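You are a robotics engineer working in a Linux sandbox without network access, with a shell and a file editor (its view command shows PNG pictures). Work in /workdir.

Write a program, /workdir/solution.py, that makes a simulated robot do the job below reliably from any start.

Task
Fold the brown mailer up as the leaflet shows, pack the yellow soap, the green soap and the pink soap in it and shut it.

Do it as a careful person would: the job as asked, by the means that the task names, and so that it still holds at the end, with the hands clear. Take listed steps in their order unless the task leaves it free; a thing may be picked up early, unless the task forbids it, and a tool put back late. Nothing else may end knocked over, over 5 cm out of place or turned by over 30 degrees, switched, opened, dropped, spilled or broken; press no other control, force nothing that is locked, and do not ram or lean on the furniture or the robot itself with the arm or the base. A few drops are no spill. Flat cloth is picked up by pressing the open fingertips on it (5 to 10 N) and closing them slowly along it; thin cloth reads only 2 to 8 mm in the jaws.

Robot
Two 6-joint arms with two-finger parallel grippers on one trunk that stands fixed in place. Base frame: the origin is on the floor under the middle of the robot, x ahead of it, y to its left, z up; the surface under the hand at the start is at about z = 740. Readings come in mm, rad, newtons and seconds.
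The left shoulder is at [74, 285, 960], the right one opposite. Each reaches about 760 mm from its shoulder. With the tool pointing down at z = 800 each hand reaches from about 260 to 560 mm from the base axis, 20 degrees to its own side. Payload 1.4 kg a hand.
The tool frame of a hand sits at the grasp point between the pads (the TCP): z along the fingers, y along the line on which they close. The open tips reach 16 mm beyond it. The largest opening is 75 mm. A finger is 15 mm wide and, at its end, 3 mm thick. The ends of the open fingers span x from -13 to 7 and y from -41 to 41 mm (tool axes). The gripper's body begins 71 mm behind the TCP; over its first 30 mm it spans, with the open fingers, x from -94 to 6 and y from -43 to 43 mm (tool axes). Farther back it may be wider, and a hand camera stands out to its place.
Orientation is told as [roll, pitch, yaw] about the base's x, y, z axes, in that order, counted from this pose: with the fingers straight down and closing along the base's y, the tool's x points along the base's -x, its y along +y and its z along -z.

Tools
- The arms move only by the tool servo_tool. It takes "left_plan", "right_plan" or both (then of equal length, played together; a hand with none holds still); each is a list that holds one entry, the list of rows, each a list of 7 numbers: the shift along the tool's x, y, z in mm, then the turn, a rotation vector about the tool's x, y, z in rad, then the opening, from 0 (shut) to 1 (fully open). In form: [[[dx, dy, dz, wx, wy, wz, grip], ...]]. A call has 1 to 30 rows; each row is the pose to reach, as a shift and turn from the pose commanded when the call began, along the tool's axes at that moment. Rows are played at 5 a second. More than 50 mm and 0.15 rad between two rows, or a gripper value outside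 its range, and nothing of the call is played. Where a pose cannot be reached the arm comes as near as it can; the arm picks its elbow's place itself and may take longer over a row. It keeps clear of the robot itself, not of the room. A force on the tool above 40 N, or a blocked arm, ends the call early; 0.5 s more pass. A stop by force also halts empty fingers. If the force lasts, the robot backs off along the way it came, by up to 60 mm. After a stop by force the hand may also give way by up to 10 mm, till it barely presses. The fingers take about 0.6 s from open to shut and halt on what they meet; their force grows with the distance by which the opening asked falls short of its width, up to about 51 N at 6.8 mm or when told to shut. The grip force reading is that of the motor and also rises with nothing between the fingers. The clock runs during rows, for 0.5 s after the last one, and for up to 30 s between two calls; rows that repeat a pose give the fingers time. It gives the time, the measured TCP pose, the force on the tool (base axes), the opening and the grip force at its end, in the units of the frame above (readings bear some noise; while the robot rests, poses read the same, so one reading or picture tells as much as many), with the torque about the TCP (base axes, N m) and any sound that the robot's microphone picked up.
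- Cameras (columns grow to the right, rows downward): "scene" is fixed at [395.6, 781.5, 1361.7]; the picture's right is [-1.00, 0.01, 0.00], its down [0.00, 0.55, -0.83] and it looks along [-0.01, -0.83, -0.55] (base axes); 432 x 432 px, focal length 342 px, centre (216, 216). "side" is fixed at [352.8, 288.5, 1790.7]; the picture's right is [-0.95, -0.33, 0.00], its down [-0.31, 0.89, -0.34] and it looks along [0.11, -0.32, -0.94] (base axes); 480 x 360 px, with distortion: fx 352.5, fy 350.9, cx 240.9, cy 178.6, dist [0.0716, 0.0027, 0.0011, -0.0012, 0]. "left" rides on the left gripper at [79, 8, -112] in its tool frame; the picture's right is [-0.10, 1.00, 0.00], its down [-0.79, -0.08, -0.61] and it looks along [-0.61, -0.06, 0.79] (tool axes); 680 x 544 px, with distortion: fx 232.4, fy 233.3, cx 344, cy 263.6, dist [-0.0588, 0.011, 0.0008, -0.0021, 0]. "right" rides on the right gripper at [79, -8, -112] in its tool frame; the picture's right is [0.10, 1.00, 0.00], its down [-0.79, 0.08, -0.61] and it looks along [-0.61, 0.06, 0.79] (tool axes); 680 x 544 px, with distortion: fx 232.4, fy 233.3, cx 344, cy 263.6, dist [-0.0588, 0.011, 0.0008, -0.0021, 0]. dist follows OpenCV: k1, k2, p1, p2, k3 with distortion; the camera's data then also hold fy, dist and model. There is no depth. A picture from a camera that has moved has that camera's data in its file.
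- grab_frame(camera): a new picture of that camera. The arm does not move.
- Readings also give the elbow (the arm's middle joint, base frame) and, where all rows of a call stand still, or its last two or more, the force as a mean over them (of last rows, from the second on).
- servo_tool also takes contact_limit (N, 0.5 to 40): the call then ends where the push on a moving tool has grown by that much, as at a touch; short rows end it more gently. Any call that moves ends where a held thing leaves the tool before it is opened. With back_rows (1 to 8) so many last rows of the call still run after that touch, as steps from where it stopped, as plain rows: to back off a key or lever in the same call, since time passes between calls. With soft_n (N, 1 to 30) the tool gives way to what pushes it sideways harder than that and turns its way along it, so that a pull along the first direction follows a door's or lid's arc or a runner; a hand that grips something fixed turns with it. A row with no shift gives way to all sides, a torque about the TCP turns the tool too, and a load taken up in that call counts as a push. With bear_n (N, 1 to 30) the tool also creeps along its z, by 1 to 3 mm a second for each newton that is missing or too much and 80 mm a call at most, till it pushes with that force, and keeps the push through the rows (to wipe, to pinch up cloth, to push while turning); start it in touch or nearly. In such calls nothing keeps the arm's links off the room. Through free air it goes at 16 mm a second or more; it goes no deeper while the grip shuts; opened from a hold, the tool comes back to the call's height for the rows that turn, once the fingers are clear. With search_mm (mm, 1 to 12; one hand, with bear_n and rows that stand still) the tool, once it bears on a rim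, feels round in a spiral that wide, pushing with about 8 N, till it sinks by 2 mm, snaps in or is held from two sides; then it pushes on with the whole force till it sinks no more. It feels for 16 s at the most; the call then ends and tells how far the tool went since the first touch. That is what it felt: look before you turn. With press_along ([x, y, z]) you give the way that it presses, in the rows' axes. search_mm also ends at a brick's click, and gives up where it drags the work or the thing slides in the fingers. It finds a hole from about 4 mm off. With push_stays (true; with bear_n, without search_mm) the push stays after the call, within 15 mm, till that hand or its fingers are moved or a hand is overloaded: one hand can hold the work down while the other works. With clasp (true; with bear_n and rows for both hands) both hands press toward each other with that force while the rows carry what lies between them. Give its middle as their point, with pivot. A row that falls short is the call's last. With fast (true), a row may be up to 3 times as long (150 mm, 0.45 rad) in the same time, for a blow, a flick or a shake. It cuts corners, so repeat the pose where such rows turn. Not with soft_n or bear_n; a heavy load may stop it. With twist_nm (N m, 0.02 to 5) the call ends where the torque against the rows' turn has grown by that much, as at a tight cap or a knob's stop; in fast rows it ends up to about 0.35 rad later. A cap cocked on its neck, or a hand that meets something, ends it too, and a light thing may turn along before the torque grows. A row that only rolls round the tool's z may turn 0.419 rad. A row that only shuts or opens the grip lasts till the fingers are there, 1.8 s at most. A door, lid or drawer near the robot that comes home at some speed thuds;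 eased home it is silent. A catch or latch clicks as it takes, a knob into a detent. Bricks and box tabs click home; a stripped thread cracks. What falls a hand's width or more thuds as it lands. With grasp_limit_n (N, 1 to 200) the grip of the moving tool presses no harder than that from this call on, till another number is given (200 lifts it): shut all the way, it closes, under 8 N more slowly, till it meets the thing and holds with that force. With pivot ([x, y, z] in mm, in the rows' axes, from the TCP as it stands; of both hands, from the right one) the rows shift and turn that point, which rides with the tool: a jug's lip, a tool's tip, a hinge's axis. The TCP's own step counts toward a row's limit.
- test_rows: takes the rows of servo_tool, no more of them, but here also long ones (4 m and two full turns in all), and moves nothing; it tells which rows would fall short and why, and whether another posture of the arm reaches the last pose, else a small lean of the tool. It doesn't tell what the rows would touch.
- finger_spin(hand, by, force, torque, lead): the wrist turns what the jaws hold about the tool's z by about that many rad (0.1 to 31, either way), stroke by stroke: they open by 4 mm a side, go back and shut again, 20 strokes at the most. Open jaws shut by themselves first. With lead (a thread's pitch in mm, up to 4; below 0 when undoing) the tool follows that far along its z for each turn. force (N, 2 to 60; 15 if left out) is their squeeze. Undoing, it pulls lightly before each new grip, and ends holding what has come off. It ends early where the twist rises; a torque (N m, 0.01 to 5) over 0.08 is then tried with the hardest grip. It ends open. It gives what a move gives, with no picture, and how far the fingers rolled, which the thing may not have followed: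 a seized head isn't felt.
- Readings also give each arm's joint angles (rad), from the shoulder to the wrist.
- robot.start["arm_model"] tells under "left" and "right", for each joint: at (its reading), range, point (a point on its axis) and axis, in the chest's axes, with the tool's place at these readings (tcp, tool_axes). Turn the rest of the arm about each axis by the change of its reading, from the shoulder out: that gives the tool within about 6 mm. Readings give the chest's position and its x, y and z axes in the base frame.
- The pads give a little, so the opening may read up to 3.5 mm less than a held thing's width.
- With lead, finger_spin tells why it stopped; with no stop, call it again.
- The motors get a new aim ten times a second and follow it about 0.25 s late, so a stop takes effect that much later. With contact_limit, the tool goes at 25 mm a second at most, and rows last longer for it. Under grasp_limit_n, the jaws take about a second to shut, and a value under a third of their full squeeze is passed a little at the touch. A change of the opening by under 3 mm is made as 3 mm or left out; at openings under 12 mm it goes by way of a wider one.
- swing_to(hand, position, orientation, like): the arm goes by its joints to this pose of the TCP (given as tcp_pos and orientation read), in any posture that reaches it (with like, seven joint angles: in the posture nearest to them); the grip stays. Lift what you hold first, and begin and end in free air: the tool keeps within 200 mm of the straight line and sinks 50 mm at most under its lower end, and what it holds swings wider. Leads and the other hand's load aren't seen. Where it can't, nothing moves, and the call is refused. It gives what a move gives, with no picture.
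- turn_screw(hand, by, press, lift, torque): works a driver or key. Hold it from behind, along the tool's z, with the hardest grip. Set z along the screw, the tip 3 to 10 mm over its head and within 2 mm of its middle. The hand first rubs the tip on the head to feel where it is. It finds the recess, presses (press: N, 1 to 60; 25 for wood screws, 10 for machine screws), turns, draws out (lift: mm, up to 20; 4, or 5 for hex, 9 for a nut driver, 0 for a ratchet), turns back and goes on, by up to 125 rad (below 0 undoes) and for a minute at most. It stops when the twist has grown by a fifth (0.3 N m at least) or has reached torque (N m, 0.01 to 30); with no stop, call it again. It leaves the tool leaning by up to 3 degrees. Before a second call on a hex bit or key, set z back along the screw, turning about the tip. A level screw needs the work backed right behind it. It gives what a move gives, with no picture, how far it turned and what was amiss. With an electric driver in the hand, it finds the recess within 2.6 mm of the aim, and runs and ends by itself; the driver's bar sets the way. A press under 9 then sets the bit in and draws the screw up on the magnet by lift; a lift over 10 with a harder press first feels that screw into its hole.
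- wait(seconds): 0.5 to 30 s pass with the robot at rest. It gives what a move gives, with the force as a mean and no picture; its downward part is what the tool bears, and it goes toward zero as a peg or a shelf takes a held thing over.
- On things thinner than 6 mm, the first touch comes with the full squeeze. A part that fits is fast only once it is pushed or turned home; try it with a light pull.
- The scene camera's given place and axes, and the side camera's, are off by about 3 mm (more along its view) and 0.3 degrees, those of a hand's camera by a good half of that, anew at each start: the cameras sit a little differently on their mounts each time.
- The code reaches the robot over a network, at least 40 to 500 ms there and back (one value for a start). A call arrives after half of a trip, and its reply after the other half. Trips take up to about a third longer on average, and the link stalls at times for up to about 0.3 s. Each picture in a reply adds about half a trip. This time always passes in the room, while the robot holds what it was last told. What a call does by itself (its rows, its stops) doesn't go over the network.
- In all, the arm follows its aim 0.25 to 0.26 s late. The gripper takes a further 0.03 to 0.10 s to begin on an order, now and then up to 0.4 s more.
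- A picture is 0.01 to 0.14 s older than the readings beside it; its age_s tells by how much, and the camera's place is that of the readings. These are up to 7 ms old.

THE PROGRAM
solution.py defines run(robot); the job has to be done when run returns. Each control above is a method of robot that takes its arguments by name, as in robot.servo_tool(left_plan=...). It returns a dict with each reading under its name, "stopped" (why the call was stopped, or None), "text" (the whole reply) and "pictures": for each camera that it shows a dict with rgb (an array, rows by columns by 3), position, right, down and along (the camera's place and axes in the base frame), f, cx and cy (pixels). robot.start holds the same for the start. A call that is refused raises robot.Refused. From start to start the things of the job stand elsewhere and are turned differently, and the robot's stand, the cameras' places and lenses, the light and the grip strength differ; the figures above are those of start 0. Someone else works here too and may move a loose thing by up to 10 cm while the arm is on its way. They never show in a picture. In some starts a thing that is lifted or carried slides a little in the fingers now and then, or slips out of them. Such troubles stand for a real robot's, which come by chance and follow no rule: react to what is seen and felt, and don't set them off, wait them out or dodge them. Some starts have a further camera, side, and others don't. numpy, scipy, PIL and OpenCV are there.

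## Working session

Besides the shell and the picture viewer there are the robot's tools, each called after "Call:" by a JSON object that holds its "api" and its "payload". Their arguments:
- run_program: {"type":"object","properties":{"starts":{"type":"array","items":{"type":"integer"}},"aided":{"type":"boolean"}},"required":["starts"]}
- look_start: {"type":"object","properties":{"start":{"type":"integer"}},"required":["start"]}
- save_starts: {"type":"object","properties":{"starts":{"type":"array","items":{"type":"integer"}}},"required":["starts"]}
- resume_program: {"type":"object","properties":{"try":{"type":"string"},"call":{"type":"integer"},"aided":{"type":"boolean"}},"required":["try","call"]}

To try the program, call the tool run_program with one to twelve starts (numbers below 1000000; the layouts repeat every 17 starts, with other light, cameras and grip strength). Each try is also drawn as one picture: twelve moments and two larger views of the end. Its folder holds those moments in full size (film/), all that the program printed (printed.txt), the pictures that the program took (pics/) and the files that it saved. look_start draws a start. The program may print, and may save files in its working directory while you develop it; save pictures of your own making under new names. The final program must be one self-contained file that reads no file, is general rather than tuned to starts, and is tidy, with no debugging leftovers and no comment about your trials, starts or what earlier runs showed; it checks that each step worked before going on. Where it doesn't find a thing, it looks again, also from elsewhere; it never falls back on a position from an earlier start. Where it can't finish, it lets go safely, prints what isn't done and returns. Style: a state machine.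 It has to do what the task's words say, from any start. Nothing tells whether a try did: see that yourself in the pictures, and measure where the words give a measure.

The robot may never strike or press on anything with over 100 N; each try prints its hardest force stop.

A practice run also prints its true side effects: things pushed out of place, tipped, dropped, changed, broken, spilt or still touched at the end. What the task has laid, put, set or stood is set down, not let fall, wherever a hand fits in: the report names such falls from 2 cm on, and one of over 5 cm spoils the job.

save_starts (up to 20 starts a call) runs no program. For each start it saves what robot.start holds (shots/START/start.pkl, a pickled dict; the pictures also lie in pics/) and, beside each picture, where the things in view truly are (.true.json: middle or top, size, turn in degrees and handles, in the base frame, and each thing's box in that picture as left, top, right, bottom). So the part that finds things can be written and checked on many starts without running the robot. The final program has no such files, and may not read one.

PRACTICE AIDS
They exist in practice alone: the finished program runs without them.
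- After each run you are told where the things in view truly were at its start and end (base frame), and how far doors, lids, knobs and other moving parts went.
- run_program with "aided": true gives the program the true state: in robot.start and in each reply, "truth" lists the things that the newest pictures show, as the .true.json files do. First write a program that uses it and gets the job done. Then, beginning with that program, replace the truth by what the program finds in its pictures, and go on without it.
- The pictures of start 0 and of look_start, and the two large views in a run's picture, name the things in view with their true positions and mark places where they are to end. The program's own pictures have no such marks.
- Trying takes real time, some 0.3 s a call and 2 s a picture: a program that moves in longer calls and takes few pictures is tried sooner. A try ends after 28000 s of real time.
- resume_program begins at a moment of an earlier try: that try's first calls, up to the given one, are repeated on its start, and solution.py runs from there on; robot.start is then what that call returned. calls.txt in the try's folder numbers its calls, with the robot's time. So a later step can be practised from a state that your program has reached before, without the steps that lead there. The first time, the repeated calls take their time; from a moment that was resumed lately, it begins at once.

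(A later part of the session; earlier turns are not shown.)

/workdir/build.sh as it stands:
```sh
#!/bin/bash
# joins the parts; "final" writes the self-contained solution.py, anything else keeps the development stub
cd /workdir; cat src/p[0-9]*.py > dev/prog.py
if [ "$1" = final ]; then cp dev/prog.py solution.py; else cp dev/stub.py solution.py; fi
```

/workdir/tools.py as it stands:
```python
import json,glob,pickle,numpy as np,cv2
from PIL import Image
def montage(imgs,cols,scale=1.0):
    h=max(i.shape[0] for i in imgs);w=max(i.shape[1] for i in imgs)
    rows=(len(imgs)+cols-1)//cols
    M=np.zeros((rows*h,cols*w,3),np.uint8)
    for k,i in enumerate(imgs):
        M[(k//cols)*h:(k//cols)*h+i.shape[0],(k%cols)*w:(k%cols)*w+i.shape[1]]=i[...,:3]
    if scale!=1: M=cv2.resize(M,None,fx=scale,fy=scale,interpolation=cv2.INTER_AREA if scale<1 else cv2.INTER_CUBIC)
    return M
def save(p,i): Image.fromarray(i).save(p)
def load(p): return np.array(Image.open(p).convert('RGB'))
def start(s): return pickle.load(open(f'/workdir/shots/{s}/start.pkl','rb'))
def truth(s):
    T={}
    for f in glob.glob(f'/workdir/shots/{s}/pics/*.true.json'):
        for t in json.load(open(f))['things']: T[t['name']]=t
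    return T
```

```bash
cd /workdir; sed -n 270,569p src/p3_sight.py
```

```text
        t[RIM_PANEL, np.arange(len(points))] = t[RIM_NEXT, np.arange(len(points))] = np.inf
        return t.min(0)

    pixel, normal, scale = view.normals(point, along, out)
    good = shown & (hits(point) > 1 - 1 / distance) & (edge_on | (np.abs(facing) > 0.12)) & (scale > 0.12)
    good &= (view.depth(point) > 0.4 * distance) & (pixel > 3).all(1) & (pixel + 4 < view.hidden.shape[::-1]).all(1)
    good &= ~crease | np.where(outline, bend < cos(12), (bend < cos(30)) & (np.abs(other_facing) > 0.2) & (RIM_PANEL != 0))
    on_card = np.isfinite(hits(point + 5 * out)) | both_seen | ((RIM_PANEL == 0) & ~crease)
    cut_shows = ~crease & ~edge_on & (dots(out, sight) * view.focal[0] / distance * 2 * HALF > 0.8) & (face[:, 2] > out[:, 2])
    return [a[good] for a in (RIM_PANEL, point, pixel, normal, scale, on_card, cut_shows)]


def find_edges(view, frames, shown, reach):
    """For each visible edge of the model, the four likeliest edges of the picture within `reach` pixels."""
    panel, point, pixel, normal, scale, on_card, cut_shows = visible_rim(view, frames, shown)
    if not len(panel):
        return Edges(panel, point, pixel, normal, np.zeros((0, 4)), np.zeros((0, 4)))
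    steps = np.arange(-reach - 4, reach + 4.01, 0.5)
    line = pixel[:, None] + normal[:, None] * steps[:, None]
    aside = (normal[:, ::-1] * (-1, 1) * np.clip(scale, 0.6, 2)[:, None])[:, None]
    colour = sum(sample(view.colour, line + k * aside) for k in (-1, 0, 1)) / 3
    red, blue = colour[..., 0], colour[..., 2]
    warmth = (red - blue) / (red + blue + 20)
    level = np.maximum(red[:, 3:-13], red[:, 13:-3]) + 25
    drop, chill, glare = (-2 * gaussian_filter1d(tone, 1.2, axis=1, order=1)[:, 8:-8] / level
                          for tone in (red - 0.35 * blue, 0.55 * (red - blue), -blue))
    beyond = np.minimum(warmth[:, 13:-3], warmth[:, 16:])
    to_mat = np.clip((0.02 - beyond) / 0.08, 0, 1)
    to_pale = np.clip((warmth[:, 3:-13] - beyond - 0.04) / 0.08, 0, 1) * (1 - to_mat)
    score = np.where(on_card[:, None], np.where(cut_shows[:, None], drop, 0.7 * np.abs(drop)),
                     np.maximum(np.maximum(drop, chill) * (0.4 + 1.6 * to_mat), 0.4 * glare * to_pale))
    score = score * np.clip((warmth[:, 3:-13] - 0.03) / 0.08, 0, 1)
    free = cv2.dilate(sample(view.hidden, line, 1), np.ones((1, 9)))[:, 8:-8] == 0
    peak = np.zeros_like(free)
    peak[:, 1:-1] = (score[:, 1:-1] >= score[:, :-2]) & (score[:, 1:-1] > score[:, 2:])
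    score = np.sqrt(np.clip(score / 0.15, 0, 1)) * (free & peak & (score > 0.02))
    best, seen = np.argsort(-score, axis=1)[:, :4], free[:, free.shape[1] // 2]
    return Edges(*(a[seen] for a in (panel, point, pixel, normal, steps[8:-8][best], np.take_along_axis(score, best, 1))))


def silhouette(view, frames):
    """Where the model has card in a picture, in cells of 4 by 4 pixels."""
    mask = np.zeros(view.hidden[::4, ::4].shape, np.uint8)
    for frame, outline in zip(frames, OUTLINE):
        corners = apply(frame, outline)
        corners = corners[view.depth(corners) > 0.3 * norm(corners - view.eye, axis=1)]
        if len(corners) > 2:
            cv2.fillPoly(mask, [np.round(view.project(corners) * 4).astype(np.int32)], 1, shift=4)
    return cv2.erode(mask, np.ones((2, 2))) > 0


class Model:
    """What is known of the mailer and of the hands' true places, with its covariance.

    The state holds the mailer's place and its turn about x, y and z, the creases' angles, and for each
    arm two errors of its readings: one that stays (an offset at each joint, and a shift of the whole arm),
    and one that comes and goes as the arm moves (a shift and a turn in the tool's frame).
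    """

    CREASES = slice(6, 6 + COUNT)
    STEADY = {RIGHT: np.arange(9) + 6 + COUNT, LEFT: np.arange(9) + 15 + COUNT}
    PASSING = {RIGHT: np.arange(6) + 24 + COUNT, LEFT: np.arange(6) + 30 + COUNT}
    STEADY_SD, PASSING_SD = vec(0.6, 0.6, 0.9, 3.5, 3, 3.5, 4, 4, 4), vec(2, 2, 1.6, 0.6, 0.6, 0.5)

    def __init__(self, place):
        self.state = np.zeros(36 + COUNT)
        self.spread = np.diag(np.r_[np.ones(6 + COUNT), [*self.STEADY_SD] * 2, [*self.PASSING_SD] * 2] ** 2)
        for side in BOTH:  # in mid reach, the shift about cancels what the offsets do to the fingertips
            tie = np.eye(len(self.state))
            moves = arm_rates(side, pose(TOOL_DOWN, (400, -200 * side, 820)), np.zeros(3))[0]
            tie[np.ix_(self.STEADY[side][6:], self.STEADY[side][:6])] = -rad(moves.T)
            self.spread = tie @ self.spread @ tie.T
        self.first_spread = self.spread.copy()
        self.shown = np.ones(len(RIM_POINT), bool)
        self.locked = {}
        self.agreement, self.score, self.strain = {}, 0.0, 0.0
        self.put(place, 5, 2)
        self.loosen(0, 0.5)
        self.rest = self.state.copy(), self.spread.copy()

    def copy(self):
        return copy.deepcopy(self)

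    def note_rest(self):
        """Keeps what is known while the hands are clear, to go back to if the track is lost."""
        self.rest = self.state.copy(), self.spread.copy()

    @property
    def at_rest(self):
        return self.rest[0][self.CREASES]

    @property
    def place(self):
        return pose(rotv(rad(vec(*self.state[3:5], 0))) @ turn(EZ, self.state[5]), self.state[:3])

    @property
    def frames(self):
        return panel_frames(self.place, self.state[self.CREASES])

    def angle(self, name):
        return self.state[6 + INDEX[name]]

    def doubt(self, name):
        return np.sqrt(self.spread[6 + INDEX[name], 6 + INDEX[name]])

    def errors(self, side):
        steady, passing = self.state[self.STEADY[side]], self.state[self.PASSING[side]]
        return pose(None, steady[6:]), rad(steady[:6]), pose(rotv(rad(passing[3:])), passing[:3])

    def truly(self, side, reading):
        """Where a tool truly is that reads this pose."""
        shift, offsets, passing = self.errors(side)
        return shift @ arm_bent(side, reading, offsets) @ passing

    def as_read(self, side, T):
        """What a tool reads that is truly at this pose."""
        shift, offsets, passing = self.errors(side)
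        return arm_bent(side, inv(shift) @ T @ inv(passing), -offsets)

    def reset(self, index, value, sd):
        self.state[index], self.spread[index], self.spread[:, index] = value, 0, 0
        self.spread[index, index] = np.square(sd)

    def expect(self, name, angle, sd=6):
        self.reset(6 + INDEX[name], angle, sd)

    def put(self, place, shift_sd, turn_sd):
        self.reset([0, 1, 5], (*place[:2, 3], yaw_of(place)), (shift_sd, shift_sd, turn_sd))

    def lock(self, side):
        """A side wall has clicked home: its creases stay as they are, and its ears are out of sight."""
        self.locked |= {'floor': 0, 'front': 90, 'back': 90, ('front_ear', side): 91, ('back_ear', side): 91,
                        ('outer', side): 89.6, ('top', side): 81.5, ('inner', side): 98.5}
        for ear in (INDEX['front_ear', side], INDEX['back_ear', side]):
            self.shown &= (RIM_PANEL != ear) & (RIM_NEXT != ear)
        self.loosen(0, 0.5)

    def cover_floor(self):
        """Soaps hide the foot of the walls from within."""
        self.shown &= ((RIM_PANEL != 0) | (RIM_NEXT != 0)) & (np.abs(RIM_POINT[:, 0]) < 212)

    def hand_moved(self, side, amount):
        """The passing error fades, and a new one takes its place; `amount` is about 1 for a long move."""
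        index, kept = self.PASSING[side], np.exp(-amount)
        self.state[index] *= kept
        self.spread[index] *= kept
        self.spread[:, index] *= kept
        self.spread[index, index] += (1 - kept ** 2) * self.PASSING_SD ** 2

    def loosen(self, slid, tipped):
        """Allows for what may have happened since the last look: a slide in mm, and a tilt in degrees."""
        index = [0, 1, 5]
        self.spread[index, index] += vec(slid, slid, 0.4 * slid) ** 2
        self.reset([2, 3, 4], (TABLE + HALF, 0, 0), (1.2 * tipped, tipped, tipped))
        index = np.arange(7, 6 + COUNT)
        self.spread[index, index] += np.clip(36 - self.spread[index, index], 0, 2.25)
        for name, angle in self.locked.items():
            self.expect(name, angle, 1)
        if self.angle('floor') < 8:
            self.expect('floor', 0, 1e-3)
        for side in BOTH:
            self.hand_moved(side, 0.02)
            self.unlearn(side, 0.004)

    def unlearn(self, side, share):
        """Doubts a hand's steady error again, by this share of the doubt that there was at first."""
        block = np.ix_(self.STEADY[side], self.STEADY[side])
        self.spread[block] += share * self.first_spread[block]

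    def aim(self, view):
        """Puts a hand's camera where the model has it."""
        view.place = self.truly(view.side, view.reading) @ view.mount

    def jacobian(self, view, frames, edges):
        """How the edges move across the picture, in pixels for a unit of each part of the state."""
        pull, J = view.gradient(edges.point, edges.normal), np.zeros((len(edges.point), len(self.state)))
        axes = np.einsum('kij,kj->ki', frames[:, :3, :3], AXIS)
        pivots = np.einsum('kij,kj->ki', frames[:, :3, :3], PIVOT) + frames[:, :3, 3]
        hand = self.truly(view.side, view.reading)
        moves, turns = arm_rates(view.side, view.reading, np.zeros(3))
        twist = np.cross(edges.point - hand[:3, 3], pull)
        J[:, :3], J[:, 3:6] = pull, rad(np.cross(edges.point - self.state[:3], pull))
        J[:, self.CREASES] = rad(dots(np.cross(edges.point[:, None] - pivots, pull[:, None]), axes)) * MOVES[edges.panel]
        J[:, self.STEADY[view.side]] = -np.hstack([rad(pull @ moves.T + twist @ turns.T), pull])
        J[:, self.PASSING[view.side]] = -np.hstack([pull @ hand[:3, :3], rad(twist) @ hand[:3, :3]])
        return J

    def fitted(self, views, reaches, start=None):
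        """The model after these pictures: fitted to their edges from `start`, within ever fewer pixels."""
        new, certainty = self.copy(), np.linalg.inv(self.spread)
        new.state = (self.state if start is None else start).copy()
        for reach in reaches:
            frames, rows = new.frames, []
            for view in views:
                new.aim(view)
                edges = find_edges(view, frames, self.shown, reach)
                rows.append((new.jacobian(view, frames, edges), edges.offset, edges.weight))
            J, offset, weight = (np.vstack(part) for part in zip(*rows))
            change = np.zeros(len(self.state))
            for width in np.geomspace(0.7 * reach, max(0.8, 0.2 * reach), 6):
                likeness = weight * np.exp(-0.5 * ((offset - (J @ change)[:, None]) / width) ** 2)
                share = weight * likeness / (likeness.sum(1, keepdims=True) + 0.15) / max(4, width ** 2)
                new.spread = np.linalg.inv(J.T * share.sum(1) @ J + certainty)
                change = new.spread @ (J.T @ dots(share, offset) + certainty @ (self.state - new.state))
            new.state += change
        new.judge(views)
        strain = new.state - self.state
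        new.strain = strain @ certainty @ strain
        new.score -= 0.5 * new.strain
        return new

    def judge(self, views):
        """Scores the model against pictures, by its edges and by the card and the mat under its outline."""
        frames, self.agreement, self.score = self.frames, {}, 0.0
        for view in views:
            self.aim(view)
            edges = find_edges(view, frames, self.shown, 3)
            found, sought = (edges.weight * (np.abs(edges.offset) <= 1.5)).max(1, initial=0).sum(), len(edges.panel)
            cells = silhouette(view, frames)
            card, mat = view.card[::4, ::4][cells].sum(), view.mat[::4, ::4][cells].sum()
            self.score += found - 0.35 * sought + (card - 2 * mat) / 35
            self.agreement[view.side] = found / (sought + 10) - 2 * mat / (card + mat + 1)

    def updated(self, views):
        """The best fit to these pictures, tried from several places and from several angles of each doubtful crease."""
        def tried(start, prior=self):
            return prior.fitted(views, (10, 6, 4, 3), start)

        def bent(model, name, angle):
            return np.where(np.arange(len(model.state)) == 6 + INDEX[name], angle, model.state)

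        best = likeliest(self.fitted(views, (24, 16, 10, 6, 4, 3)), map(tried, [self.state, *self.around((0, 1, 5), 1.6)]))
        doubtful = [name for name in INDEX if self.doubt(name) > 8]
        for name in doubtful:
            step = 6 if name in ('back', 'lid') else 14
            for angle in self.angle(name) + np.arange(-2.2 * self.doubt(name), 2.2 * self.doubt(name), step):
                if -30 < angle < 175 and abs(angle - best.angle(name)) > step / 2:
                    best = likeliest(best, [tried(bent(best, name, angle))])
        best = likeliest(best, [tried(best.state)])
        bent_since = [name for name, i in INDEX.items()
                      if self.doubt(name) > 6.5 and abs(self.at_rest[i] - best.angle(name)) > 20]
        for names in [[name] for name in bent_since] + [bent_since] * (len(bent_since) > 1):
            unmoved, start = self.copy(), best.state.copy()  # creases may have stayed as they were
            for name in names:
                unmoved.expect(name, self.at_rest[INDEX[name]])
                start[6 + INDEX[name]] = unmoved.angle(name)
            best = likeliest(best, [tried(start, unmoved)], 8)
        return best

    def around(self, index, times):
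        """The states that lie so many standard deviations to either side, in each of these parts."""
        return [self.state + k * self.spread[i] / np.sqrt(self.spread[i, i]) for i in index for k in (-times, times)]

    def strayed(self, views, side):
        """The best fit to these pictures if one hand may be unusually far from its reading."""
        wide, index = self.copy(), self.PASSING[side]
        wide.spread[index, index] += (5 * self.PASSING_SD) ** 2
        wide.unlearn(side, 0.3)
        return max((wide.fitted(views, (24, 16, 10, 6, 4, 3), start) for start in wide.around(index[:5], 2)), key=SCORE)

    def with_creases(self, angles, sd):
        """A copy in which the creases that are not locked are expected at these angles."""
        new = self.copy()
        for name in INDEX.keys() - self.locked.keys():
            new.expect(name, angles[INDEX[name]], sd)
        return new

    def refound(self, views):
        """The best fit to these pictures if a step has failed: it may have done nothing, or toppled the blank."""
        old, guesses = self.copy(), [self.at_rest, self.state[self.CREASES]]
        old.state, old.spread = copy.deepcopy(self.rest)
        old.loosen(0, 0.5)
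        for side in BOTH:
            old.hand_moved(side, 3)
        if not self.locked and self.at_rest[INDEX['back']] > 25:
            guesses += [np.r_[floor, self.at_rest[1:]] for floor in (0, self.at_rest[INDEX['back']])]
        best = max(self, *(old.with_creases(angles, 6).moved(views) for angles in np.unique(guesses, axis=0)), key=SCORE)
        return max(best, best.with_creases(best.state[self.CREASES], 25).updated(views), key=SCORE)

    def moved(self, views):
        """The best fit to these pictures if the mailer may have been moved by as much as 12 cm."""
        for view in views:
            self.aim(view)
        frames, centre = inv(self.place) @ self.frames, self.state[[0, 1, 5]]
        gains = [(1.0 * view.card_on_mat() - view.mat)[::4, ::4] for view in views]

        def covered(spot):
            return sum(gain[silhouette(view, on_table(*spot) @ frames)].sum() for view, gain in zip(views, gains))

        spots = [centre + (x, y, yaw) for x in range(-120, 121, 30) for y in range(-120, 121, 30) for yaw in (-24, 0, 24)]
        fits = []
        for spot in sorted(spots, key=covered)[-3:]:
            for size in (1, 1, 0.5, 0.5, 0.25, 0.25):
                spot = max([spot, *(spot + size * np.vstack([np.eye(3), -np.eye(3)]) * (16, 16, 9))], key=covered)
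            moved = self.copy()
            moved.put(on_table(*spot), 10, 5)
            fits.append(moved.updated(views))
        return max(fits, key=SCORE)
```

```bash
cd /workdir; cat src/p4_motion.py; cat dev/o.sh; cat dev/refit.py
```

```text
# ------------------------------------------------------------------------------------------ motion

MOST_ROWS = 30


class Trouble(Exception):
    """A step did not go as planned."""


def cut_up(starts, paths, step, angle):
    """The hands' paths of (pose, opening) in rows of at most this step and angle, keeping pace with each other."""
    rows, last = {side: [] for side in paths}, dict(starts)
    for i in range(max(map(len, paths.values()))):
        goals = {side: path[min(i, len(path) - 1)] for side, path in paths.items()}
        spans = [np.divide(apart(last[side][0], T), (step, angle)) for side, (T, _) in goals.items()]
        count = max(1, int(np.ceil(np.max(spans) - 1e-6)))
        for side, (T, grip) in goals.items():
            start, old_grip = last[side]
            rows[side] += [(on_the_way(side, start, T, t), old_grip + t * (grip - old_grip))
                           for t in np.arange(1, count + 1) / count]
        last = goals
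    return rows


class Arms:
    """Moves the arms through poses as they are read, ahead of the friction in their joints."""

    def __init__(self, robot):
        self.robot, self.reply, self.heard = robot, robot.start, ''
        self.goal = {side: self.reading(side) for side in BOTH}
        self.sent = dict(self.goal)  # the goal with the allowance for friction
        self.grip = {side: min(self.width(side), WIDEST) for side in BOTH}
        self.lag = {side: np.zeros(6) for side in BOTH}
        self.adrift = set(BOTH)  # hands whose commanded pose is only roughly known

    def reading(self, side):
        name = SIDE_NAME[side]
        R = Rotation.from_euler('xyz', self.reply[name + '_orientation']).as_matrix()
        return pose(R @ TOOL_DOWN, self.reply[name + '_tcp_pos'])

    def width(self, side):
        return self.reply[SIDE_NAME[side] + '_gripper_width']

    def call(self, name, **arguments):
        self.reply = getattr(self.robot, name)(**arguments)
        self.heard += self.reply['text']

    def wait(self, seconds):
        self.call('wait', seconds=seconds)

    def swing(self, side, T):
        """Goes to a pose by the joints, which also makes the commanded pose known again."""
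        self.call('swing_to', hand=SIDE_NAME[side], position=T[:3, 3].tolist(),
                  orientation=Rotation.from_matrix(T[:3, :3] @ TOOL_DOWN).as_euler('xyz').tolist(),
                  like=np.insert(arm_angles(side, T)[0], 2, 0).tolist())
        self.goal[side] = self.sent[side] = self.reading(side) if self.reply['stopped'] else T
        if not self.reply['stopped']:
            self.adrift.discard(side)

    def settle(self, side):
        """Takes stock of a hand that rests in free air."""
        if apart(self.goal[side], self.reading(side))[0] > 8:
            self.adrift.add(side)
        self.goal[side] = self.reading(side)
        if side in self.adrift:
            self.sent[side] = arm_bent(side, self.goal[side], self.lag[side])
        self.lag[side] = arm_angles(side, self.sent[side])[0] - arm_angles(side, self.goal[side])[0]

    def ahead(self, side, rows):
        """The rows with each joint commanded ahead by as much as it will trail."""
        last = arm_angles(side, self.goal[side])[0]
        for T, grip in rows:
            q = arm_angles(side, T)[0]
            self.lag[side] += (np.sign(q - last) * JOINT_LAG - self.lag[side]) * np.minimum(1, np.abs(q - last) / rad(0.15))
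            last = q
            yield within_reach(side, arm_bent(side, T, self.lag[side])), grip

    def play(self, rows, **options):
        """Plays each hand's rows of (pose, opening) in one call. Returns how many it got through, and what was amiss."""
        plans = {}
        for side, part in rows.items():
            steps = [(inv(self.sent[side]) @ T, np.clip(grip / WIDEST, 0, 1)) for T, grip in part]
            plans[SIDE_NAME[side] + '_plan'] = [[np.r_[T[:3, 3], logr(T[:3, :3]), grip].tolist() for T, grip in steps]]
        self.call('servo_tool', **plans, **options)
        stopped, amiss = self.reply['stopped'] or '', None
        short = re.search(r'(\w+) hand out of reach.* short by (\S+) mm and (\S+) rad', self.reply['text'])
        last = re.search(r'row (\d+)', stopped or (short[0] if short else ''))
        done = int(last[1]) if last else MOST_ROWS
        for side, part in rows.items():
            self.sent[side], self.grip[side] = part[:done][-1]
        for side, name in SIDE_NAME.items():
            if stopped or short and short[1] == name:
                self.sent[side] = self.reading(side)
                self.adrift.add(side)
        if any(f'({SIDE_NAME[side]} hand): the held thing left' in stopped and self.grip[side] > 0 for side in BOTH):
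            return done, None  # open fingers lose nothing
        if short and (float(short[2]) > 3 or float(short[3]) > 0.07):
            amiss = short[0]
        return done, stopped or amiss

    def follow(self, paths, step, **options):
        """Plays each hand's path of (pose, opening). Returns why it ended early, or None."""
        rows = cut_up({side: (self.goal[side], self.grip[side]) for side in paths}, paths, step, min(7.5, step / 2.2))
        rows = {side: list(self.ahead(side, rows[side])) for side in paths}
        while any(rows.values()):
            rows = cut_up({side: (self.sent[side], self.grip[side]) for side in paths}, rows, 49, 8.4)
            done, amiss = self.play({side: part[:MOST_ROWS] for side, part in rows.items()}, **options)
            if amiss:
                self.goal |= {side: self.reading(side) for side in paths}
                return amiss
            rows = {side: part[done:] for side, part in rows.items()}
        self.goal |= {side: path[-1][0] for side, path in paths.items()}
        return None


TIP = vec(1.5, 0, 18)  # the end of the shut fingers, in the tool's frame
Way = namedtuple('Way', 'pose grip force point place', defaults=(None, None, TIP, None))
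Way.__doc__ = """A pose for the right hand in the mailer's frame (or in that of `place`); the left hand mirrors it.

On the way there the opening goes to `grip`, and the tool's `point` comes to push with `force`.
"""
Load = namedtuple('Load', 'corners lean origin')
Load.__doc__ = "A soap in a hand: its corners in the tool's frame, the lean of the grip, and where it lay."


def mirrored(side, T):
    return np.diag([side, 1, 1, 1]) @ T @ np.diag([1, side, 1, 1])


def each(sides):
    return sides if isinstance(sides, tuple) else (sides,)


class Hands:
    """Moves the hands in the mailer's frame, and keeps the model up to date from their cameras."""

    def __init__(self, robot):
        self.robot, self.arms = robot, Arms(robot)
        self.model = Model(on_table(*HOME))
        self.mount = {side: nominal_mount(side) for side in BOTH}
        self.meant = dict(self.arms.goal)  # the goals without what is added for pushing
        self.load = {}
        self.pinching = set()

    def true_pose(self, side):
        return self.model.truly(side, self.arms.reading(side))

    def real(self, side):
        """Where the hand is, as a pose for a Way."""
        return mirrored(side, inv(self.model.place) @ self.true_pose(side))

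    def held(self, side):
        """Where the hand was last sent, as a pose for a Way."""
        return mirrored(side, inv(self.model.place) @ self.model.truly(side, self.meant[side]))

    def for_arm(self, side, way):
        """A Way's pose as the arm will read it, without and with what is added for pushing."""
        place = self.model.place if way.place is None else way.place
        T = self.model.as_read(side, place @ mirrored(side, way.pose))
        if way.force is None:
            return T, T
        force = place[:3, :3] @ (way.force * vec(side, 1, 1))
        return T, arm_bent(side, T, arm_give(side, T, force, way.point * vec(1, side, 1)))

    def move(self, sides, *ways, grip=None, step=45, hold=0, may_stop=False, **options):
        """Takes one hand or both through Ways or plain poses, or through what a function gives for each side.

        The opening goes to `grip` at once, rows are at most `step` mm long, and the last one is played
        `hold` more times. An early end raises Trouble, unless it is a stop and `may_stop` is set.
        """
        paths, meant = {}, {}
        for side in each(sides):
            opening = self.arms.grip[side] = self.arms.grip[side] if grip is None else grip
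            paths[side] = []
            for way in ways[0](side) if callable(ways[0]) else ways:
                way = way if isinstance(way, Way) else Way(way)
                opening = opening if way.grip is None else min(way.grip, WIDEST)
                meant[side], goal = self.for_arm(side, way)
                paths[side].append((goal, opening))
            paths[side] += paths[side][-1:] * hold
        ended = self.arms.follow(paths, step, **options)
        for side in paths:
            self.model.hand_moved(side, 0.04 + np.dot(apart(self.meant[side], meant[side]), (1 / 400, 1 / 60)))
            self.meant[side] = self.arms.goal[side] if ended else meant[side]
        if ended and not (may_stop and self.arms.reply['stopped']):
            raise Trouble(ended)
        self.check_pinches()

    def jaws(self, sides, grip, **options):
        """Changes the opening where the hands are."""
        for side in each(sides):
            self.arms.grip[side] = grip
        self.arms.follow({side: [(self.arms.goal[side], grip)] for side in each(sides)}, 45, **options)

    def pinch(self, sides):
        """Shuts the fingers on card."""
        self.jaws(sides, 0)
        self.pinching.update(each(sides))
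        self.check_pinches()

    def check_pinches(self):
        self.pinching = {side for side in self.pinching if self.arms.grip[side] == 0}
        if any(self.arms.width(side) < 0.8 for side in self.pinching):
            raise Trouble('the card is not in the fingers')

    def let_go(self, sides, grip=30, distance=50):
        self.jaws(sides, grip)
        self.move(sides, lambda side: [backed(self.real(side), distance)])

    def view_of(self, picture, side=None):
        """A picture as a View in which the grippers, and a soap in them, are marked."""
        view = View(picture, side)
        if side:
            view.reading, view.mount = self.arms.reading(side), self.mount[side]
            self.model.aim(view)
        for hand in BOTH:
            parts = hand_parts(self.arms.width(hand))[:-1 if hand == side else None]
            parts += [self.load[hand].corners] if hand in self.load else []
            view.hide([apply(self.true_pose(hand), part) for part in parts])
        return view

    def picture(self, camera):
        return self.robot.grab_frame(camera=camera)['pictures'][camera]

    def snap(self, side):
        return self.view_of(self.picture(SIDE_NAME[side]), side)

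    def look(self, sides, slid=3, tipped=0.5, free=True, least=0.25, farthest=40):
        """Fits the model to new pictures; `slid` and `tipped` tell how far the mailer may have moved."""
        self.arms.wait(0.5)
        for side in each(sides) if free else ():
            self.arms.settle(side)
            self.meant[side] = self.arms.goal[side]
        views = [self.snap(side) for side in each(sides)]
        self.model.loosen(slid, tipped)
        best = self.model.updated(views)
        doubted = [view.side for view in views if best.agreement[view.side] < 0.5 or best.strain > 60]
        if doubted:
            best = likeliest(best, [self.model.moved(views), *(best.strayed(views, side) for side in doubted)], 30)
        if min(best.agreement.values()) < max(least, 0.38):
            best = likeliest(best, [best.refound(views)], 70)
        if min(best.agreement.values()) < least:
            raise Trouble('the mailer is not as expected')
        if apart(best.place, self.model.place)[0] > farthest:
            raise Trouble('the mailer has moved')
        self.model = best
        return views


#!/bin/bash
# usage: o.sh RUN_START CALL STEPS [TRACE...]  (RUN_START '-' for a whole try)
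python3 - "$@" <<'PY'
import sys,json
r,c,n,*t=sys.argv[1:]
o=dict(steps=int(n),fail=[x for x in t if ':' in x],trace=[x for x in t if x.isupper() and x[0]!='-' and ':' not in x],stop=[x[1:] for x in t if x[0]=='-'],halt=0 if 'nohalt' in t else 1)
if r!='-': o['resume']=f'/workdir/runs/{r}/s{int(c):03d}.pkl'
for x in t:
    if x.startswith('chaos'): o['chaos']=x[6:].upper().split(',') if x[6:] else 1
    if x.startswith('exp'): o['exp']=x
json.dump(o,open('/workdir/dev/opts.json','w'))
PY
/workdir/build.sh
"""refit.py RUN n [n2]: runs Hands.look's fit again on saved views"""
import sys,pickle; sys.path.insert(0,'/workdir/dev')
from harness import *
def load(run,n):
    d=pickle.load(open(f'/workdir/runs/{run}/d{n:03d}.pkl','rb')); v=View(d['pic'],d['side']); v.reading,v.mount=d['reading'],d['mount']
    v.hidden=np.unpackbits(d['hidden'])[:v.hidden.size].reshape(v.hidden.shape)
    for m in (v.mat,v.card,v.pale): m&=v.hidden==0
    for m in (d['before'],d['after']):
        if 'rest' not in m.__dict__:
            st=m.state.copy(); st[Model.CREASES]=m.__dict__.get('at_rest',st[Model.CREASES]); m.rest=st,m.spread.copy()
    return d,v
def show(t,x,true={}): print(t,x.state[:6],[round(float(v),2) for v in x.agreement.values()],round(x.score),round(x.strain),*[f'{short(n)}={true.get(n,0):.0f}~{x.angle(n):.0f}' for n in INDEX if (n in true or n=='floor') and abs(x.angle(n)-true.get(n,0))>6])
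def refit(run,ns,rest=None):
    L=[load(run,n) for n in ns]; d=L[0][0]; h=Hands.__new__(Hands); h.model=d['before'].copy(); vs={v.side:v for _,v in L}
    if rest: o=load(run,int(rest))[0]['after']; h.model.rest=o.state.copy(),o.spread.copy()
    class A: wait=staticmethod(lambda t:None)
    h.arms=A; h.snap=vs.get; t=time.time()
    try: h.look(tuple(vs),**{**d['k'],'free':False,**({'least':.45,'farthest':999} if rest and len(ns)>1 else {})})
    except Trouble as e: print(e)
    show(f"{time.time()-t:.0f}s true {d['box']['centre']} {d['box']['yaw']} tilt {d['box']['tilt']} |",h.model,d['true']); return h.model
if __name__=='__main__':
    for a in sys.argv[2:]: refit(sys.argv[1],list(map(int,a.split('@')[0].split(','))),*a.split('@')[1:])
```

```bash
cd /workdir; ls runs | tail -20; grep -n "moved\|Trouble\|^==" runs/122_start1031/log.txt | head -120
```

```text
119_start1017
119_start1018
119_start1019
120_start1020
120_start1021
120_start1022
120_start1023
120_start1024
120_start1025
120_start1026
120_start1027
120_start1028
120_start1029
121_start1029
122_start1030
122_start1031
122_start1032
122_start1033
122_start1034
122_start1035
1:== FIND [] call 0 t=0
4:== MOVE_SOAP ['green'] call 14 t=18
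5:  !! TROUBLE Trouble('INJECTED') ['move_soap:1886', 'put_down:1892']
6:== RECOVER [] call 33 t=53
8:== MOVE_SOAP ['green'] call 47 t=70
9:  !! TROUBLE Trouble('the green soap has moved') ['move_soap:1884', 'take:1841']
10:== RECOVER [] call 63 t=105
12:== MOVE_SOAP ['green'] call 73 t=117
13:  !! TROUBLE Trouble('the green soap has moved') ['move_soap:1884', 'take:1841']
14:== RECOVER [] call 89 t=150
16:== MOVE_SOAP ['green'] call 99 t=162
19:== CENTRE [True] call 128 t=216
21:  !! TROUBLE Trouble('INJECTED') ['centre:1537']
22:== RECOVER [] call 133 t=229
24:== CENTRE [True] call 143 t=241
29:== BACK_EAR [1] call 161 t=277
33:  !! TROUBLE Trouble('INJECTED') ['fold_back_ear:1608', 'fold_flap:1586']
34:== RECOVER [] call 174 t=309
36:== BACK_EAR [1] call 184 t=319
40:== BACK_EAR [-1] call 201 t=361
45:  !! TROUBLE Trouble('INJECTED') ['fold_back_ear:1615', 'rise:1623']
46:== RECOVER [] call 220 t=409
48:== BACK_WALL [] call 230 t=420
52:== FRONT_WALL [] call 256 t=484
54:  !! TROUBLE Trouble('INJECTED') ['raise_front_wall:1670']
55:== RECOVER [] call 261 t=498
57:== FRONT_WALL [] call 271 t=511
61:== STAND_UP [] call 286 t=575
63:== FRONT_WALL [] call 294 t=618
68:== FRONT_EAR [1] call 315 t=665
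70:  !! TROUBLE Trouble('INJECTED') ['fold_front_ear:1690']
71:== RECOVER [] call 321 t=680
73:== FRONT_EAR [1] call 331 t=692
78:== FRONT_EAR [-1] call 352 t=744
82:== SIDE_WALL [1] call 371 t=784
85:  !! TROUBLE Trouble('INJECTED') ['roll_side_wall:1737', 'raise_flat_strip:1757']
86:== RECOVER [] call 380 t=802
88:== STAND_UP [] call 390 t=814
90:== SIDE_WALL [1] call 398 t=857
99:== SIDE_WALL [-1] call 434 t=918
104:  !! TROUBLE Trouble('INJECTED') ['roll_side_wall:1749', 'click_home:1787']
105:== RECOVER [] call 453 t=955
107:== SIDE_WALL [-1] call 463 t=967
114:== PACK ['yellow'] call 487 t=1014
117:  !! TROUBLE Trouble('INJECTED') ['pack:1910']
118:== RECOVER [] call 502 t=1048
121:== PACK ['yellow'] call 518 t=1070
125:== PACK ['green'] call 541 t=1115
126:  !! TROUBLE Trouble('INJECTED') ['pack:1899', 'take:1839']
127:== RECOVER [] call 548 t=1129
129:== PACK ['green'] call 558 t=1140
133:== PACK ['pink'] call 581 t=1182
136:  !! TROUBLE Trouble('INJECTED') ['pack:1910']
137:== RECOVER [] call 596 t=1215
139:== PACK ['pink'] call 612 t=1237
143:== CREASE_WINGS [] call 635 t=1292
145:  !! TROUBLE Trouble('INJECTED') ['crease_wings:1930', 'carry_home:1551']
146:== RECOVER [] call 642 t=1306
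148:== CREASE_WINGS [] call 652 t=1318
151:== CREASE_TUCK [] call 669 t=1368
153:  !! TROUBLE Trouble('INJECTED') ['crease_tuck:1955', 'bend:1948']
154:== RECOVER [] call 678 t=1391
156:== WINGS_IN [] call 688 t=1404
160:  !! TROUBLE Trouble('INJECTED') ['put_wings_in:1979']
161:== RECOVER [] call 703 t=1432
163:== TUCK_IN [] call 713 t=1445
172:  !! TROUBLE Trouble('right hand out of reach, approached as far as the arm can: row 2 (row 2: the arm would meet the other arm; short by 5.0 mm and 0.0 rad') ['put_tuck_in:2008', 'draw:1996']
173:== RECOVER [] call 738 t=1485
175:== WINGS_IN [] call 749 t=1498
180:== TUCK_IN [] call 771 t=1540
189:== PRESS_HOME [] call 803 t=1589
191:  !! TROUBLE Trouble('INJECTED') ['press_home:2034', 'rise:1623']
192:== RECOVER [] call 808 t=1602
194:== TUCK_IN [] call 818 t=1614
198:  !! TROUBLE Trouble("stopped in row 7 (right hand): the force on the tool changed by as much as was asked; the commanded pose now lies on the row's line, as far along as the tool got") ['put_tuck_in:2005', 'draw:1996']
199:== RECOVER [] call 827 t=1640
```

```bash
cd /workdir; cat dev/pics.py; ls runs/122_start1031/pics | sed -n 1,60p | tr '\n' ' '; sed -n 1,20p runs/122_start1031/log.txt; sed -n 45,100p runs/122_start1031/calls.txt | cut -c1-160
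```

```text
import sys; sys.path.insert(0,'/workdir')
from tools import *
d='/workdir/runs/'+sys.argv[1]; ims=[]
for a in sys.argv[2:]:
    f=glob.glob(f'{d}/pics/{int(a):03d}_*.png')[0]; i=load(f); i=(i[:400,60:620] if i.shape[0]==544 else (i[16:416] if i.shape[0]==432 else i)).copy(); cv2.putText(i,f.split('/')[-1][:-4],(4,16),0,.6,(255,255,0),2); ims.append(i)
save('/workdir/tmp/m.png',montage(ims,min(3 if len(ims)!=4 else 2,len(ims))))
000_left.json 000_left.png 000_right.json 000_right.png 000_scene.json 000_scene.png 000_side.json 000_side.png 004_right.json 004_right.png 005_left.json 005_left.png 006_scene.json 006_scene.png 007_side.json 007_side.png 009_right.json 009_right.png 010_left.json 010_left.png 014_right.json 014_right.png 015_left.json 015_left.png 016_scene.json 016_scene.png 017_side.json 017_side.png 018_right.json 018_right.png 019_left.json 019_left.png 023_right.json 023_right.png 026_right.json 026_right.png 030_right.json 030_right.png 034_right.json 034_right.png 054_right.json 054_right.png 055_left.json 055_left.png 056_scene.json 056_scene.png 057_side.json 057_side.png 058_right.json 058_right.png 059_left.json 059_left.png 063_right.json 063_right.png 066_right.json 066_right.png 070_right.json 070_right.png 074_right.json 074_right.png == FIND [] call 0 t=0
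  find  v0 R[210 -81 201] lag2 jump9 v1 L[119 -42 196] lag3 jump6 ag81/84 st6 box(416,53,-83)
  survey  v2 R[157 -40 171] lag3 jump3 v3 L[162  -5 169] lag2 jump1 ag83/85 st2 box(416,53,-83)
== MOVE_SOAP ['green'] call 14 t=18
  !! TROUBLE Trouble('INJECTED') ['move_soap:1886', 'put_down:1892']
== RECOVER [] call 33 t=53
  survey  v4 R[157 -43 168] lag2 jump2 v5 L[162  -5 171] lag1 jump1 ag84/85 st1 box(416,53,-83)
== MOVE_SOAP ['green'] call 47 t=70
  !! TROUBLE Trouble('the green soap has moved') ['move_soap:1884', 'take:1841']
== RECOVER [] call 63 t=105
  survey  v6 R[157 -46 169] lag2 jump1 v7 L[161  -6 169] lag1 jump0 ag83/85 st0 box(416,53,-83)
== MOVE_SOAP ['green'] call 73 t=117
  !! TROUBLE Trouble('the green soap has moved') ['move_soap:1884', 'take:1841']
== RECOVER [] call 89 t=150
  survey  v8 R[158 -43 169] lag1 jump1 v9 L[162  -6 170] lag0 jump1 ag83/85 st0 box(416,53,-83)
== MOVE_SOAP ['green'] call 99 t=162
     > 119 stopped in row 4 (right hand): the force on the tool changed by as much as was asked; the commanded pose now lies on the row's line, as far along as the tool got
  survey  v10 R[154 -43 169] lag2 jump2 v11 L[162  -8 169] lag1 jump0 ag83/86 st1 box(416,53,-83)
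== CENTRE [True] call 128 t=216
  centre  v12 R[163  -6  23] lag1 jump4 v13 L[89 11 22] lag1 jump2 ag85/88 st2 box(416,53,-83)
45 69.7 s wait
46 69.9 s grab_frame
47 70.3 s grab_frame
48 83.2 s grab_frame
49 83.6 s grab_frame
50 84.1 s grab_frame
51 84.6 s grab_frame
52 92.4 s servo_tool
53 93.8 s wait
54 94.1 s grab_frame
55 95.9 s servo_tool
56 97.1 s wait
57 97.4 s grab_frame
58 99.2 s servo_tool
59 100.5 s wait
60 100.8 s grab_frame
61 103.7 s servo_tool
62 104.9 s wait
63 105.2 s grab_frame
64 106.8 s servo_tool
65 108.3 s servo_tool
66 109.7 s servo_tool
67 110.7 s servo_tool
68 112.1 s servo_tool
69 113.3 s servo_tool
70 115.3 s servo_tool
71 116.6 s wait
72 116.9 s grab_frame
73 117.4 s grab_frame
74 128.9 s grab_frame
75 129.2 s grab_frame
76 129.7 s grab_frame
77 130.1 s grab_frame
78 137.8 s servo_tool
79 139.1 s wait
80 139.4 s grab_frame
81 141.1 s servo_tool
82 142.4 s wait
83 142.7 s grab_frame
84 144.3 s servo_tool
85 145.8 s wait
86 146.1 s grab_frame
87 149.0 s servo_tool
88 150.3 s wait
89 150.6 s grab_frame
90 152.2 s servo_tool
91 153.6 s servo_tool
92 155.0 s servo_tool
93 156.0 s servo_tool
94 157.4 s servo_tool
95 158.6 s servo_tool
96 160.4 s servo_tool
97 161.7 s wait
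98 162.0 s grab_frame
99 162.5 s grab_frame
100 173.8 s grab_frame
```

```bash
cd /workdir; sed -n 1,235p src/p3_sight.py
```

```text
# ---------------------------------------------------------------------------------------- pictures

SOAP_SIZE = vec(42, 64, 17)
SOAP_CORNERS = np.array([(x, y, z) for x in (-0.5, 0.5) for y in (-0.5, 0.5) for z in (0, 1)]) * SOAP_SIZE
# Each soap's range of hues, its least saturation, and that where the picture is overexposed.
SOAP_HUES = {'yellow': (24, 75, 0.28, 0.18), 'green': (80, 175, 0.17, 0.07), 'pink': (292, 376, 0.15, 0.035)}


class View:
    """A picture and its camera. `place` is the camera's pose, and `side` names the hand that carries it."""

    def __init__(self, picture, side=None):
        self.side = side
        self.place = pose(orthonormal(np.array([picture[k] for k in ('right', 'down', 'along')]).T), picture['position'])
        self.focal = vec(picture['f'], picture.get('fy', picture['f']))
        self.centre = vec(picture['cx'], picture['cy'])
        self.lens = np.array(picture.get('dist', np.zeros(5)), float)
        self.colour = cv2.GaussianBlur(picture['rgb'].astype(np.float32), (0, 0), 0.6)
        self.hidden = np.zeros(self.colour.shape[:2], np.uint8)
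        red, green, blue = np.moveaxis(self.colour, 2, 0)
        self.hue, saturation, value = np.moveaxis(cv2.cvtColor(self.colour / 255, cv2.COLOR_RGB2HSV), 2, 0)
        self.saturation = saturation * (value > 0.1)
        total = red + blue + 12
        self.mat = (blue - red > 0.07 * total) & (green - blue < 0.03 * total)
        self.card = (self.hue > 15) & (self.hue < 62) & (self.saturation > 0.2)
        self.pale = (saturation < 0.45) & (value > 0.1) & ~self.mat

    @property
    def eye(self):
        return self.place[:3, 3]

    def coloured(self, name):
        """The saturation where the picture has a soap's hue, and where that is enough for the soap."""
        low, high, *least = SOAP_HUES[name]
        tint = self.saturation * ((self.hue - low) % 360 < high - low) * (self.hidden == 0)
        return tint, tint > np.interp(self.colour.max(2), (238, 250), least)

    def card_on_mat(self):
        """The card within the mat's outline; beyond that, wood and flooring look much the same."""
        patches = cv2.findNonZero(cv2.morphologyEx(self.mat.astype(np.uint8), cv2.MORPH_OPEN, np.ones((15, 15))))
        if patches is None:
            return self.card
        return self.card & (cv2.fillConvexPoly(np.zeros_like(self.hidden), cv2.convexHull(patches), 1) > 0)

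    def depth(self, points):
        return (points - self.eye) @ self.place[:3, 2]

    def project(self, points):
        seen = (points - self.eye) @ self.place[:3, :3]
        x, y = np.moveaxis(seen[..., :2] / np.maximum(seen[..., 2:], 1e-3), -1, 0)
        k1, k2, p1, p2, k3 = self.lens
        r2 = np.minimum(x * x + y * y, 9)
        k = 1 + r2 * (k1 + r2 * (k2 + r2 * k3))
        bent = [x * k + 2 * p1 * x * y + p2 * (r2 + 2 * x * x), y * k + p1 * (r2 + 2 * y * y) + 2 * p2 * x * y]
        return np.stack(bent, -1) * self.focal + self.centre

    def spread_out(self, mask, grid):
        """A mask of the picture as it lies on these points."""
        ahead = self.depth(grid) > 0.45 * norm(grid - self.eye, axis=-1)
        return sample(mask.astype(np.float32), self.project(grid)) * ahead

    def flatten(self, pixels):
        """Pixels as points of the plane one unit in front of the camera."""
        matrix = np.array([(self.focal[0], 0, self.centre[0]), (0, self.focal[1], self.centre[1]), (0, 0, 1)])
        pixels = np.asarray(pixels, float).reshape(-1, 1, 2)
        return cv2.undistortPointsIter(pixels, matrix, self.lens, None, None, (3, 20, 1e-6)).reshape(-1, 2)

    def on_plane(self, pixels, height):
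        rays = np.insert(self.flatten(pixels), 2, 1, axis=1) @ self.place[:3, :3].T
        return self.eye + rays * ((height - self.eye[2]) / np.minimum(rays[:, 2:], -0.01))

    def hide(self, solids):
        """Marks what these convex solids cover as not seen."""
        layer = np.zeros_like(self.hidden)
        for corners in solids:
            corners = corners[self.depth(corners) > 5]
            if len(corners) > 2:
                pixels = np.clip(self.project(corners), -2000, 3000).astype(np.int32)
                cv2.fillConvexPoly(layer, cv2.convexHull(pixels), 1)
        self.hidden |= cv2.dilate(layer, np.ones((5, 5), np.uint8))
        for mask in (self.mat, self.card, self.pale):
            mask &= self.hidden == 0

    def gradient(self, points, normals):
        """How far each point's image moves along its normal for a millimetre along each axis."""
        moved = self.project(points + 0.1 * np.eye(3)[:, None]) - self.project(points)
        return 10 * (moved * normals).sum(2).T

    def normals(self, points, along, out):
        """Where edges lie in the picture, their normals there (toward `out`), and the pixels to a millimetre."""
        pixels = self.project(points)
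        tangent = self.project(points + along) - pixels
        scale = norm(tangent, axis=1)
        normals = tangent[:, ::-1] * (1, -1) / np.maximum(scale, 1e-6)[:, None]
        return pixels, normals * np.sign(dots(self.project(points + 0.2 * out) - pixels, normals))[:, None], scale


def dots(a, b):
    return (a * b).sum(-1)


def sample(image, pixels, outside=0):
    pixels = pixels.astype(np.float32)
    return cv2.remap(image, pixels[..., 0], pixels[..., 1], cv2.INTER_LINEAR, borderValue=outside)


def nominal_mount(side):
    axes = [(0.0977 * side, -0.787, -0.6092), (0.9952, 0.0771 * side, 0.0598 * side), (0, -0.6122, 0.7907)]
    return pose(orthonormal(np.array(axes)), (79, -8 * side, -112))


def find_mount(view, width):
    """The hand camera's pose on its gripper, from the outline of the open fingers; and the share of that seen."""
    outer_z, inner_z = np.arange(12, -45, -4.0), np.arange(10, -22, -4.0)
    outer_y = np.interp(-outer_z, (-12, 8, 12, 44), (2.88, 6.45, 7.25, 20.66))
    inner_x = (-9.2, -12.9, -16.3, -19.1, -21.7, -24.1, -26.5, -29.4)
    edges = []
    for s in (-1, 1):
        y = s * width / 2 - 0.2
        edges += [((6.8, y + s * thick, z), (0, s * slope, 1), (0, s, 0))
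                  for z, thick, slope in zip(outer_z, outer_y, np.gradient(outer_y, outer_z))]
        edges += [((x, y, z), (0.8, 0, 1), -EX) for x, z in zip(inner_x, inner_z)]
        edges += [((6.3, y + s * 1.1, 15.4), EY, EZ)] * 2
    points, along, out = np.moveaxis(np.array(edges, float), 1, 0)
    view.place, shift = nominal_mount(view.side), np.zeros(3)
    for reach in (7, 4, 2):
        pixels, normals, _ = view.normals(points, along / 2, out)
        steps = np.arange(-reach - 2, reach + 2.01, 0.1)
        light = sample(view.colour.sum(2), pixels[:, None] + normals[:, None] * steps[:, None])
        rise = gaussian_filter1d(light, 6, axis=1, order=1)[:, 20:-20] * 10
        offset, clarity = steps[20:-20][rise.argmax(1)], np.clip(rise.max(1) / 40, 0, 1) ** 2
        J, change = -view.gradient(points, normals), np.zeros(3)
        for softness in (3, 2, 1, 0.5, 0.5):
            weight = clarity / (1 + ((offset - J @ change) / softness) ** 2)
            change = np.linalg.solve(J.T * weight @ J + 0.02 * np.eye(3), J.T @ (weight * offset) - 0.02 * shift)
        shift += change
        view.place = shifted(view.place, *change)
    return view.place, weight.mean()


def mesh(xs, ys, z):
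    return np.stack(np.meshgrid(xs, ys, [z], indexing='ij'), -1)[:, :, 0]


def mean_under(image, stencil):
    return cv2.filter2D(image, -1, (stencil / stencil.sum()).astype(np.float32), borderType=cv2.BORDER_CONSTANT)


def find_blank(views):
    """The flat blank's pose from any pictures of the table, and how well it fits (1 at best)."""
    grid = mesh(np.arange(-100, 1000, 4.0), np.arange(-600, 600, 4.0), TABLE + 2)
    card = sum(view.spread_out(view.card, grid) for view in views)
    mat = sum(view.spread_out(view.mat, grid) for view in views)
    card, mat = (card, mat) / np.maximum(card + mat, 1)
    stencil, found = mesh(*[np.arange(-312, 313, 4.0)] * 2, 0), []
    for yaw in range(-180, 180, 4):
        inside = (panel_at(stencil @ turn(EZ, yaw)) != 255).astype(np.float32)
        ring = cv2.dilate(inside, np.ones((9, 9))) - inside
        score = mean_under(card - 2 * mat, inside) + mean_under(mat - card, ring)
        best = np.unravel_index(score.argmax(), score.shape)
        found.append((on_table(*grid[best][:2], yaw), score[best] / 2))
    return max(found, key=lambda item: item[1])


def on_mat(views, x, y, half_x, half_y):
    """The share of the table round (x, y) that some picture shows as bare mat."""
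    grid = mesh(x + np.arange(-half_x, half_x + 1, 5), y + np.arange(-half_y, half_y + 1, 5), TABLE)
    return np.max([view.spread_out(view.mat, grid) for view in views], axis=0).mean()


def both_ways(soap):
    return soap, soap @ pose(turn(EZ, 180))


def in_mailer(place, points):
    return (np.abs(apply(inv(place), points)[..., :2]) < (EAR_X, WALL_Y)).all(-1)


def spot_soap(view, name, place):
    """The likeliest pose for a soap on the mat or in the mailer at `place`, and how well it fits (1 at best).

    A soap is known by its two coloured ends and the pale label between them.
    """
    grid = mesh(np.arange(180, 760, 3.0), np.arange(-560, 560, 3.0), TABLE + SOAP_SIZE[2])
    tint, vivid, pale, mat = (view.spread_out(image, grid) for image in (*view.coloured(name), view.pale, view.mat))
    free = np.maximum(mat, in_mailer(place, grid))
    stencil, found = mesh(*[np.arange(-60, 61, 3.0)] * 2, 0), []
    for yaw in range(-180, 0, 10):
        x, y, _ = np.moveaxis(stencil @ turn(EZ, yaw), -1, 0)
        label, *ends = ((np.abs(x) < 19) & (np.abs(y - at) < half) for at, half in ((0, 17), (-27, 4), (27, 4)))
        score, label_tint = mean_under(pale, label), mean_under(tint, label)
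        for end in ends:
            score *= mean_under(vivid, end) * np.clip(2.2 - 2.6 * label_tint / (mean_under(tint, end) + 0.001), 0, 1)
        ring = np.abs(np.maximum(np.abs(x) - 21, np.abs(y) - 32) - 12) < 6
        score = np.cbrt(np.abs(score)) * np.minimum(1, 0.2 + 2 * mean_under(free, ring))
        score *= np.clip(1.1 - 3 * mean_under(mat, label), 0, 1)
        best = np.unravel_index(score.argmax(), score.shape)
        found.append((on_table(*grid[best][:2], yaw, TABLE), score[best]))
    return max(found, key=lambda item: item[1])


def fit_soap(view, guess):
    """A soap's pose (origin under its middle, y pointing away), from where its outline meets the mat."""
    near = np.zeros_like(view.hidden)
    cv2.fillConvexPoly(near, cv2.convexHull(view.project(apply(guess, SOAP_CORNERS * (1.3, 1.2, 1.2))).astype(np.int32)), 1)
    body = cv2.morphologyEx((~view.mat).astype(np.uint8), cv2.MORPH_OPEN, np.ones((3, 3))) & near
    rims = cv2.findContours(body, cv2.RETR_EXTERNAL, cv2.CHAIN_APPROX_NONE)[0]
    rim = max(rims, key=len, default=np.zeros((0, 1, 2), int))[:, 0]
    rim = rim[cv2.dilate(view.mat.astype(np.uint8), np.ones((3, 3)))[rim[:, 1], rim[:, 0]] > 0]
    if len(rim) < 20:
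        return guess
    flat, distance, to_camera = view.flatten(rim[::1 + len(rim) // 100]), norm(guess[:3, 3] - view.eye), inv(view.place)

    def place(x):
        return pose(rotv(vec(x[4], x[5], 0) * 0.02) @ rotv(EZ * x[2] * 0.02) @ guess[:3, :3], guess[:3, 3] + x[[0, 1, 3]])

    def misfit(x):
        corners = apply(to_camera @ place(x), SOAP_CORNERS)
        sides = ConvexHull(corners[:, :2] / corners[:, 2:]).equations
        doubt = (5, 5, 5, 3, 0.5, 0.5) if view.side else (5, 5, 5, 0.1, 0.02, 0.02)
        return np.r_[(flat @ sides[:, :2].T + sides[:, 2]).max(1) * distance, x / doubt]

    soap = place(least_squares(misfit, np.zeros(6), loss='soft_l1', max_nfev=30).x)
    return max(both_ways(soap), key=lambda way: way[0, 1])


def find_soaps(view, names, place, least=0.8):
    """The poses of those of the named soaps that a picture shows."""
    spots = {name: spot_soap(view, name, place) for name in names}
    return {name: fit_soap(view, guess) for name, (guess, fit) in spots.items() if fit > least}


# ------------------------------------------------------------------------------ following the mailer

Edges = namedtuple('Edges', 'panel point pixel normal offset weight')
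```

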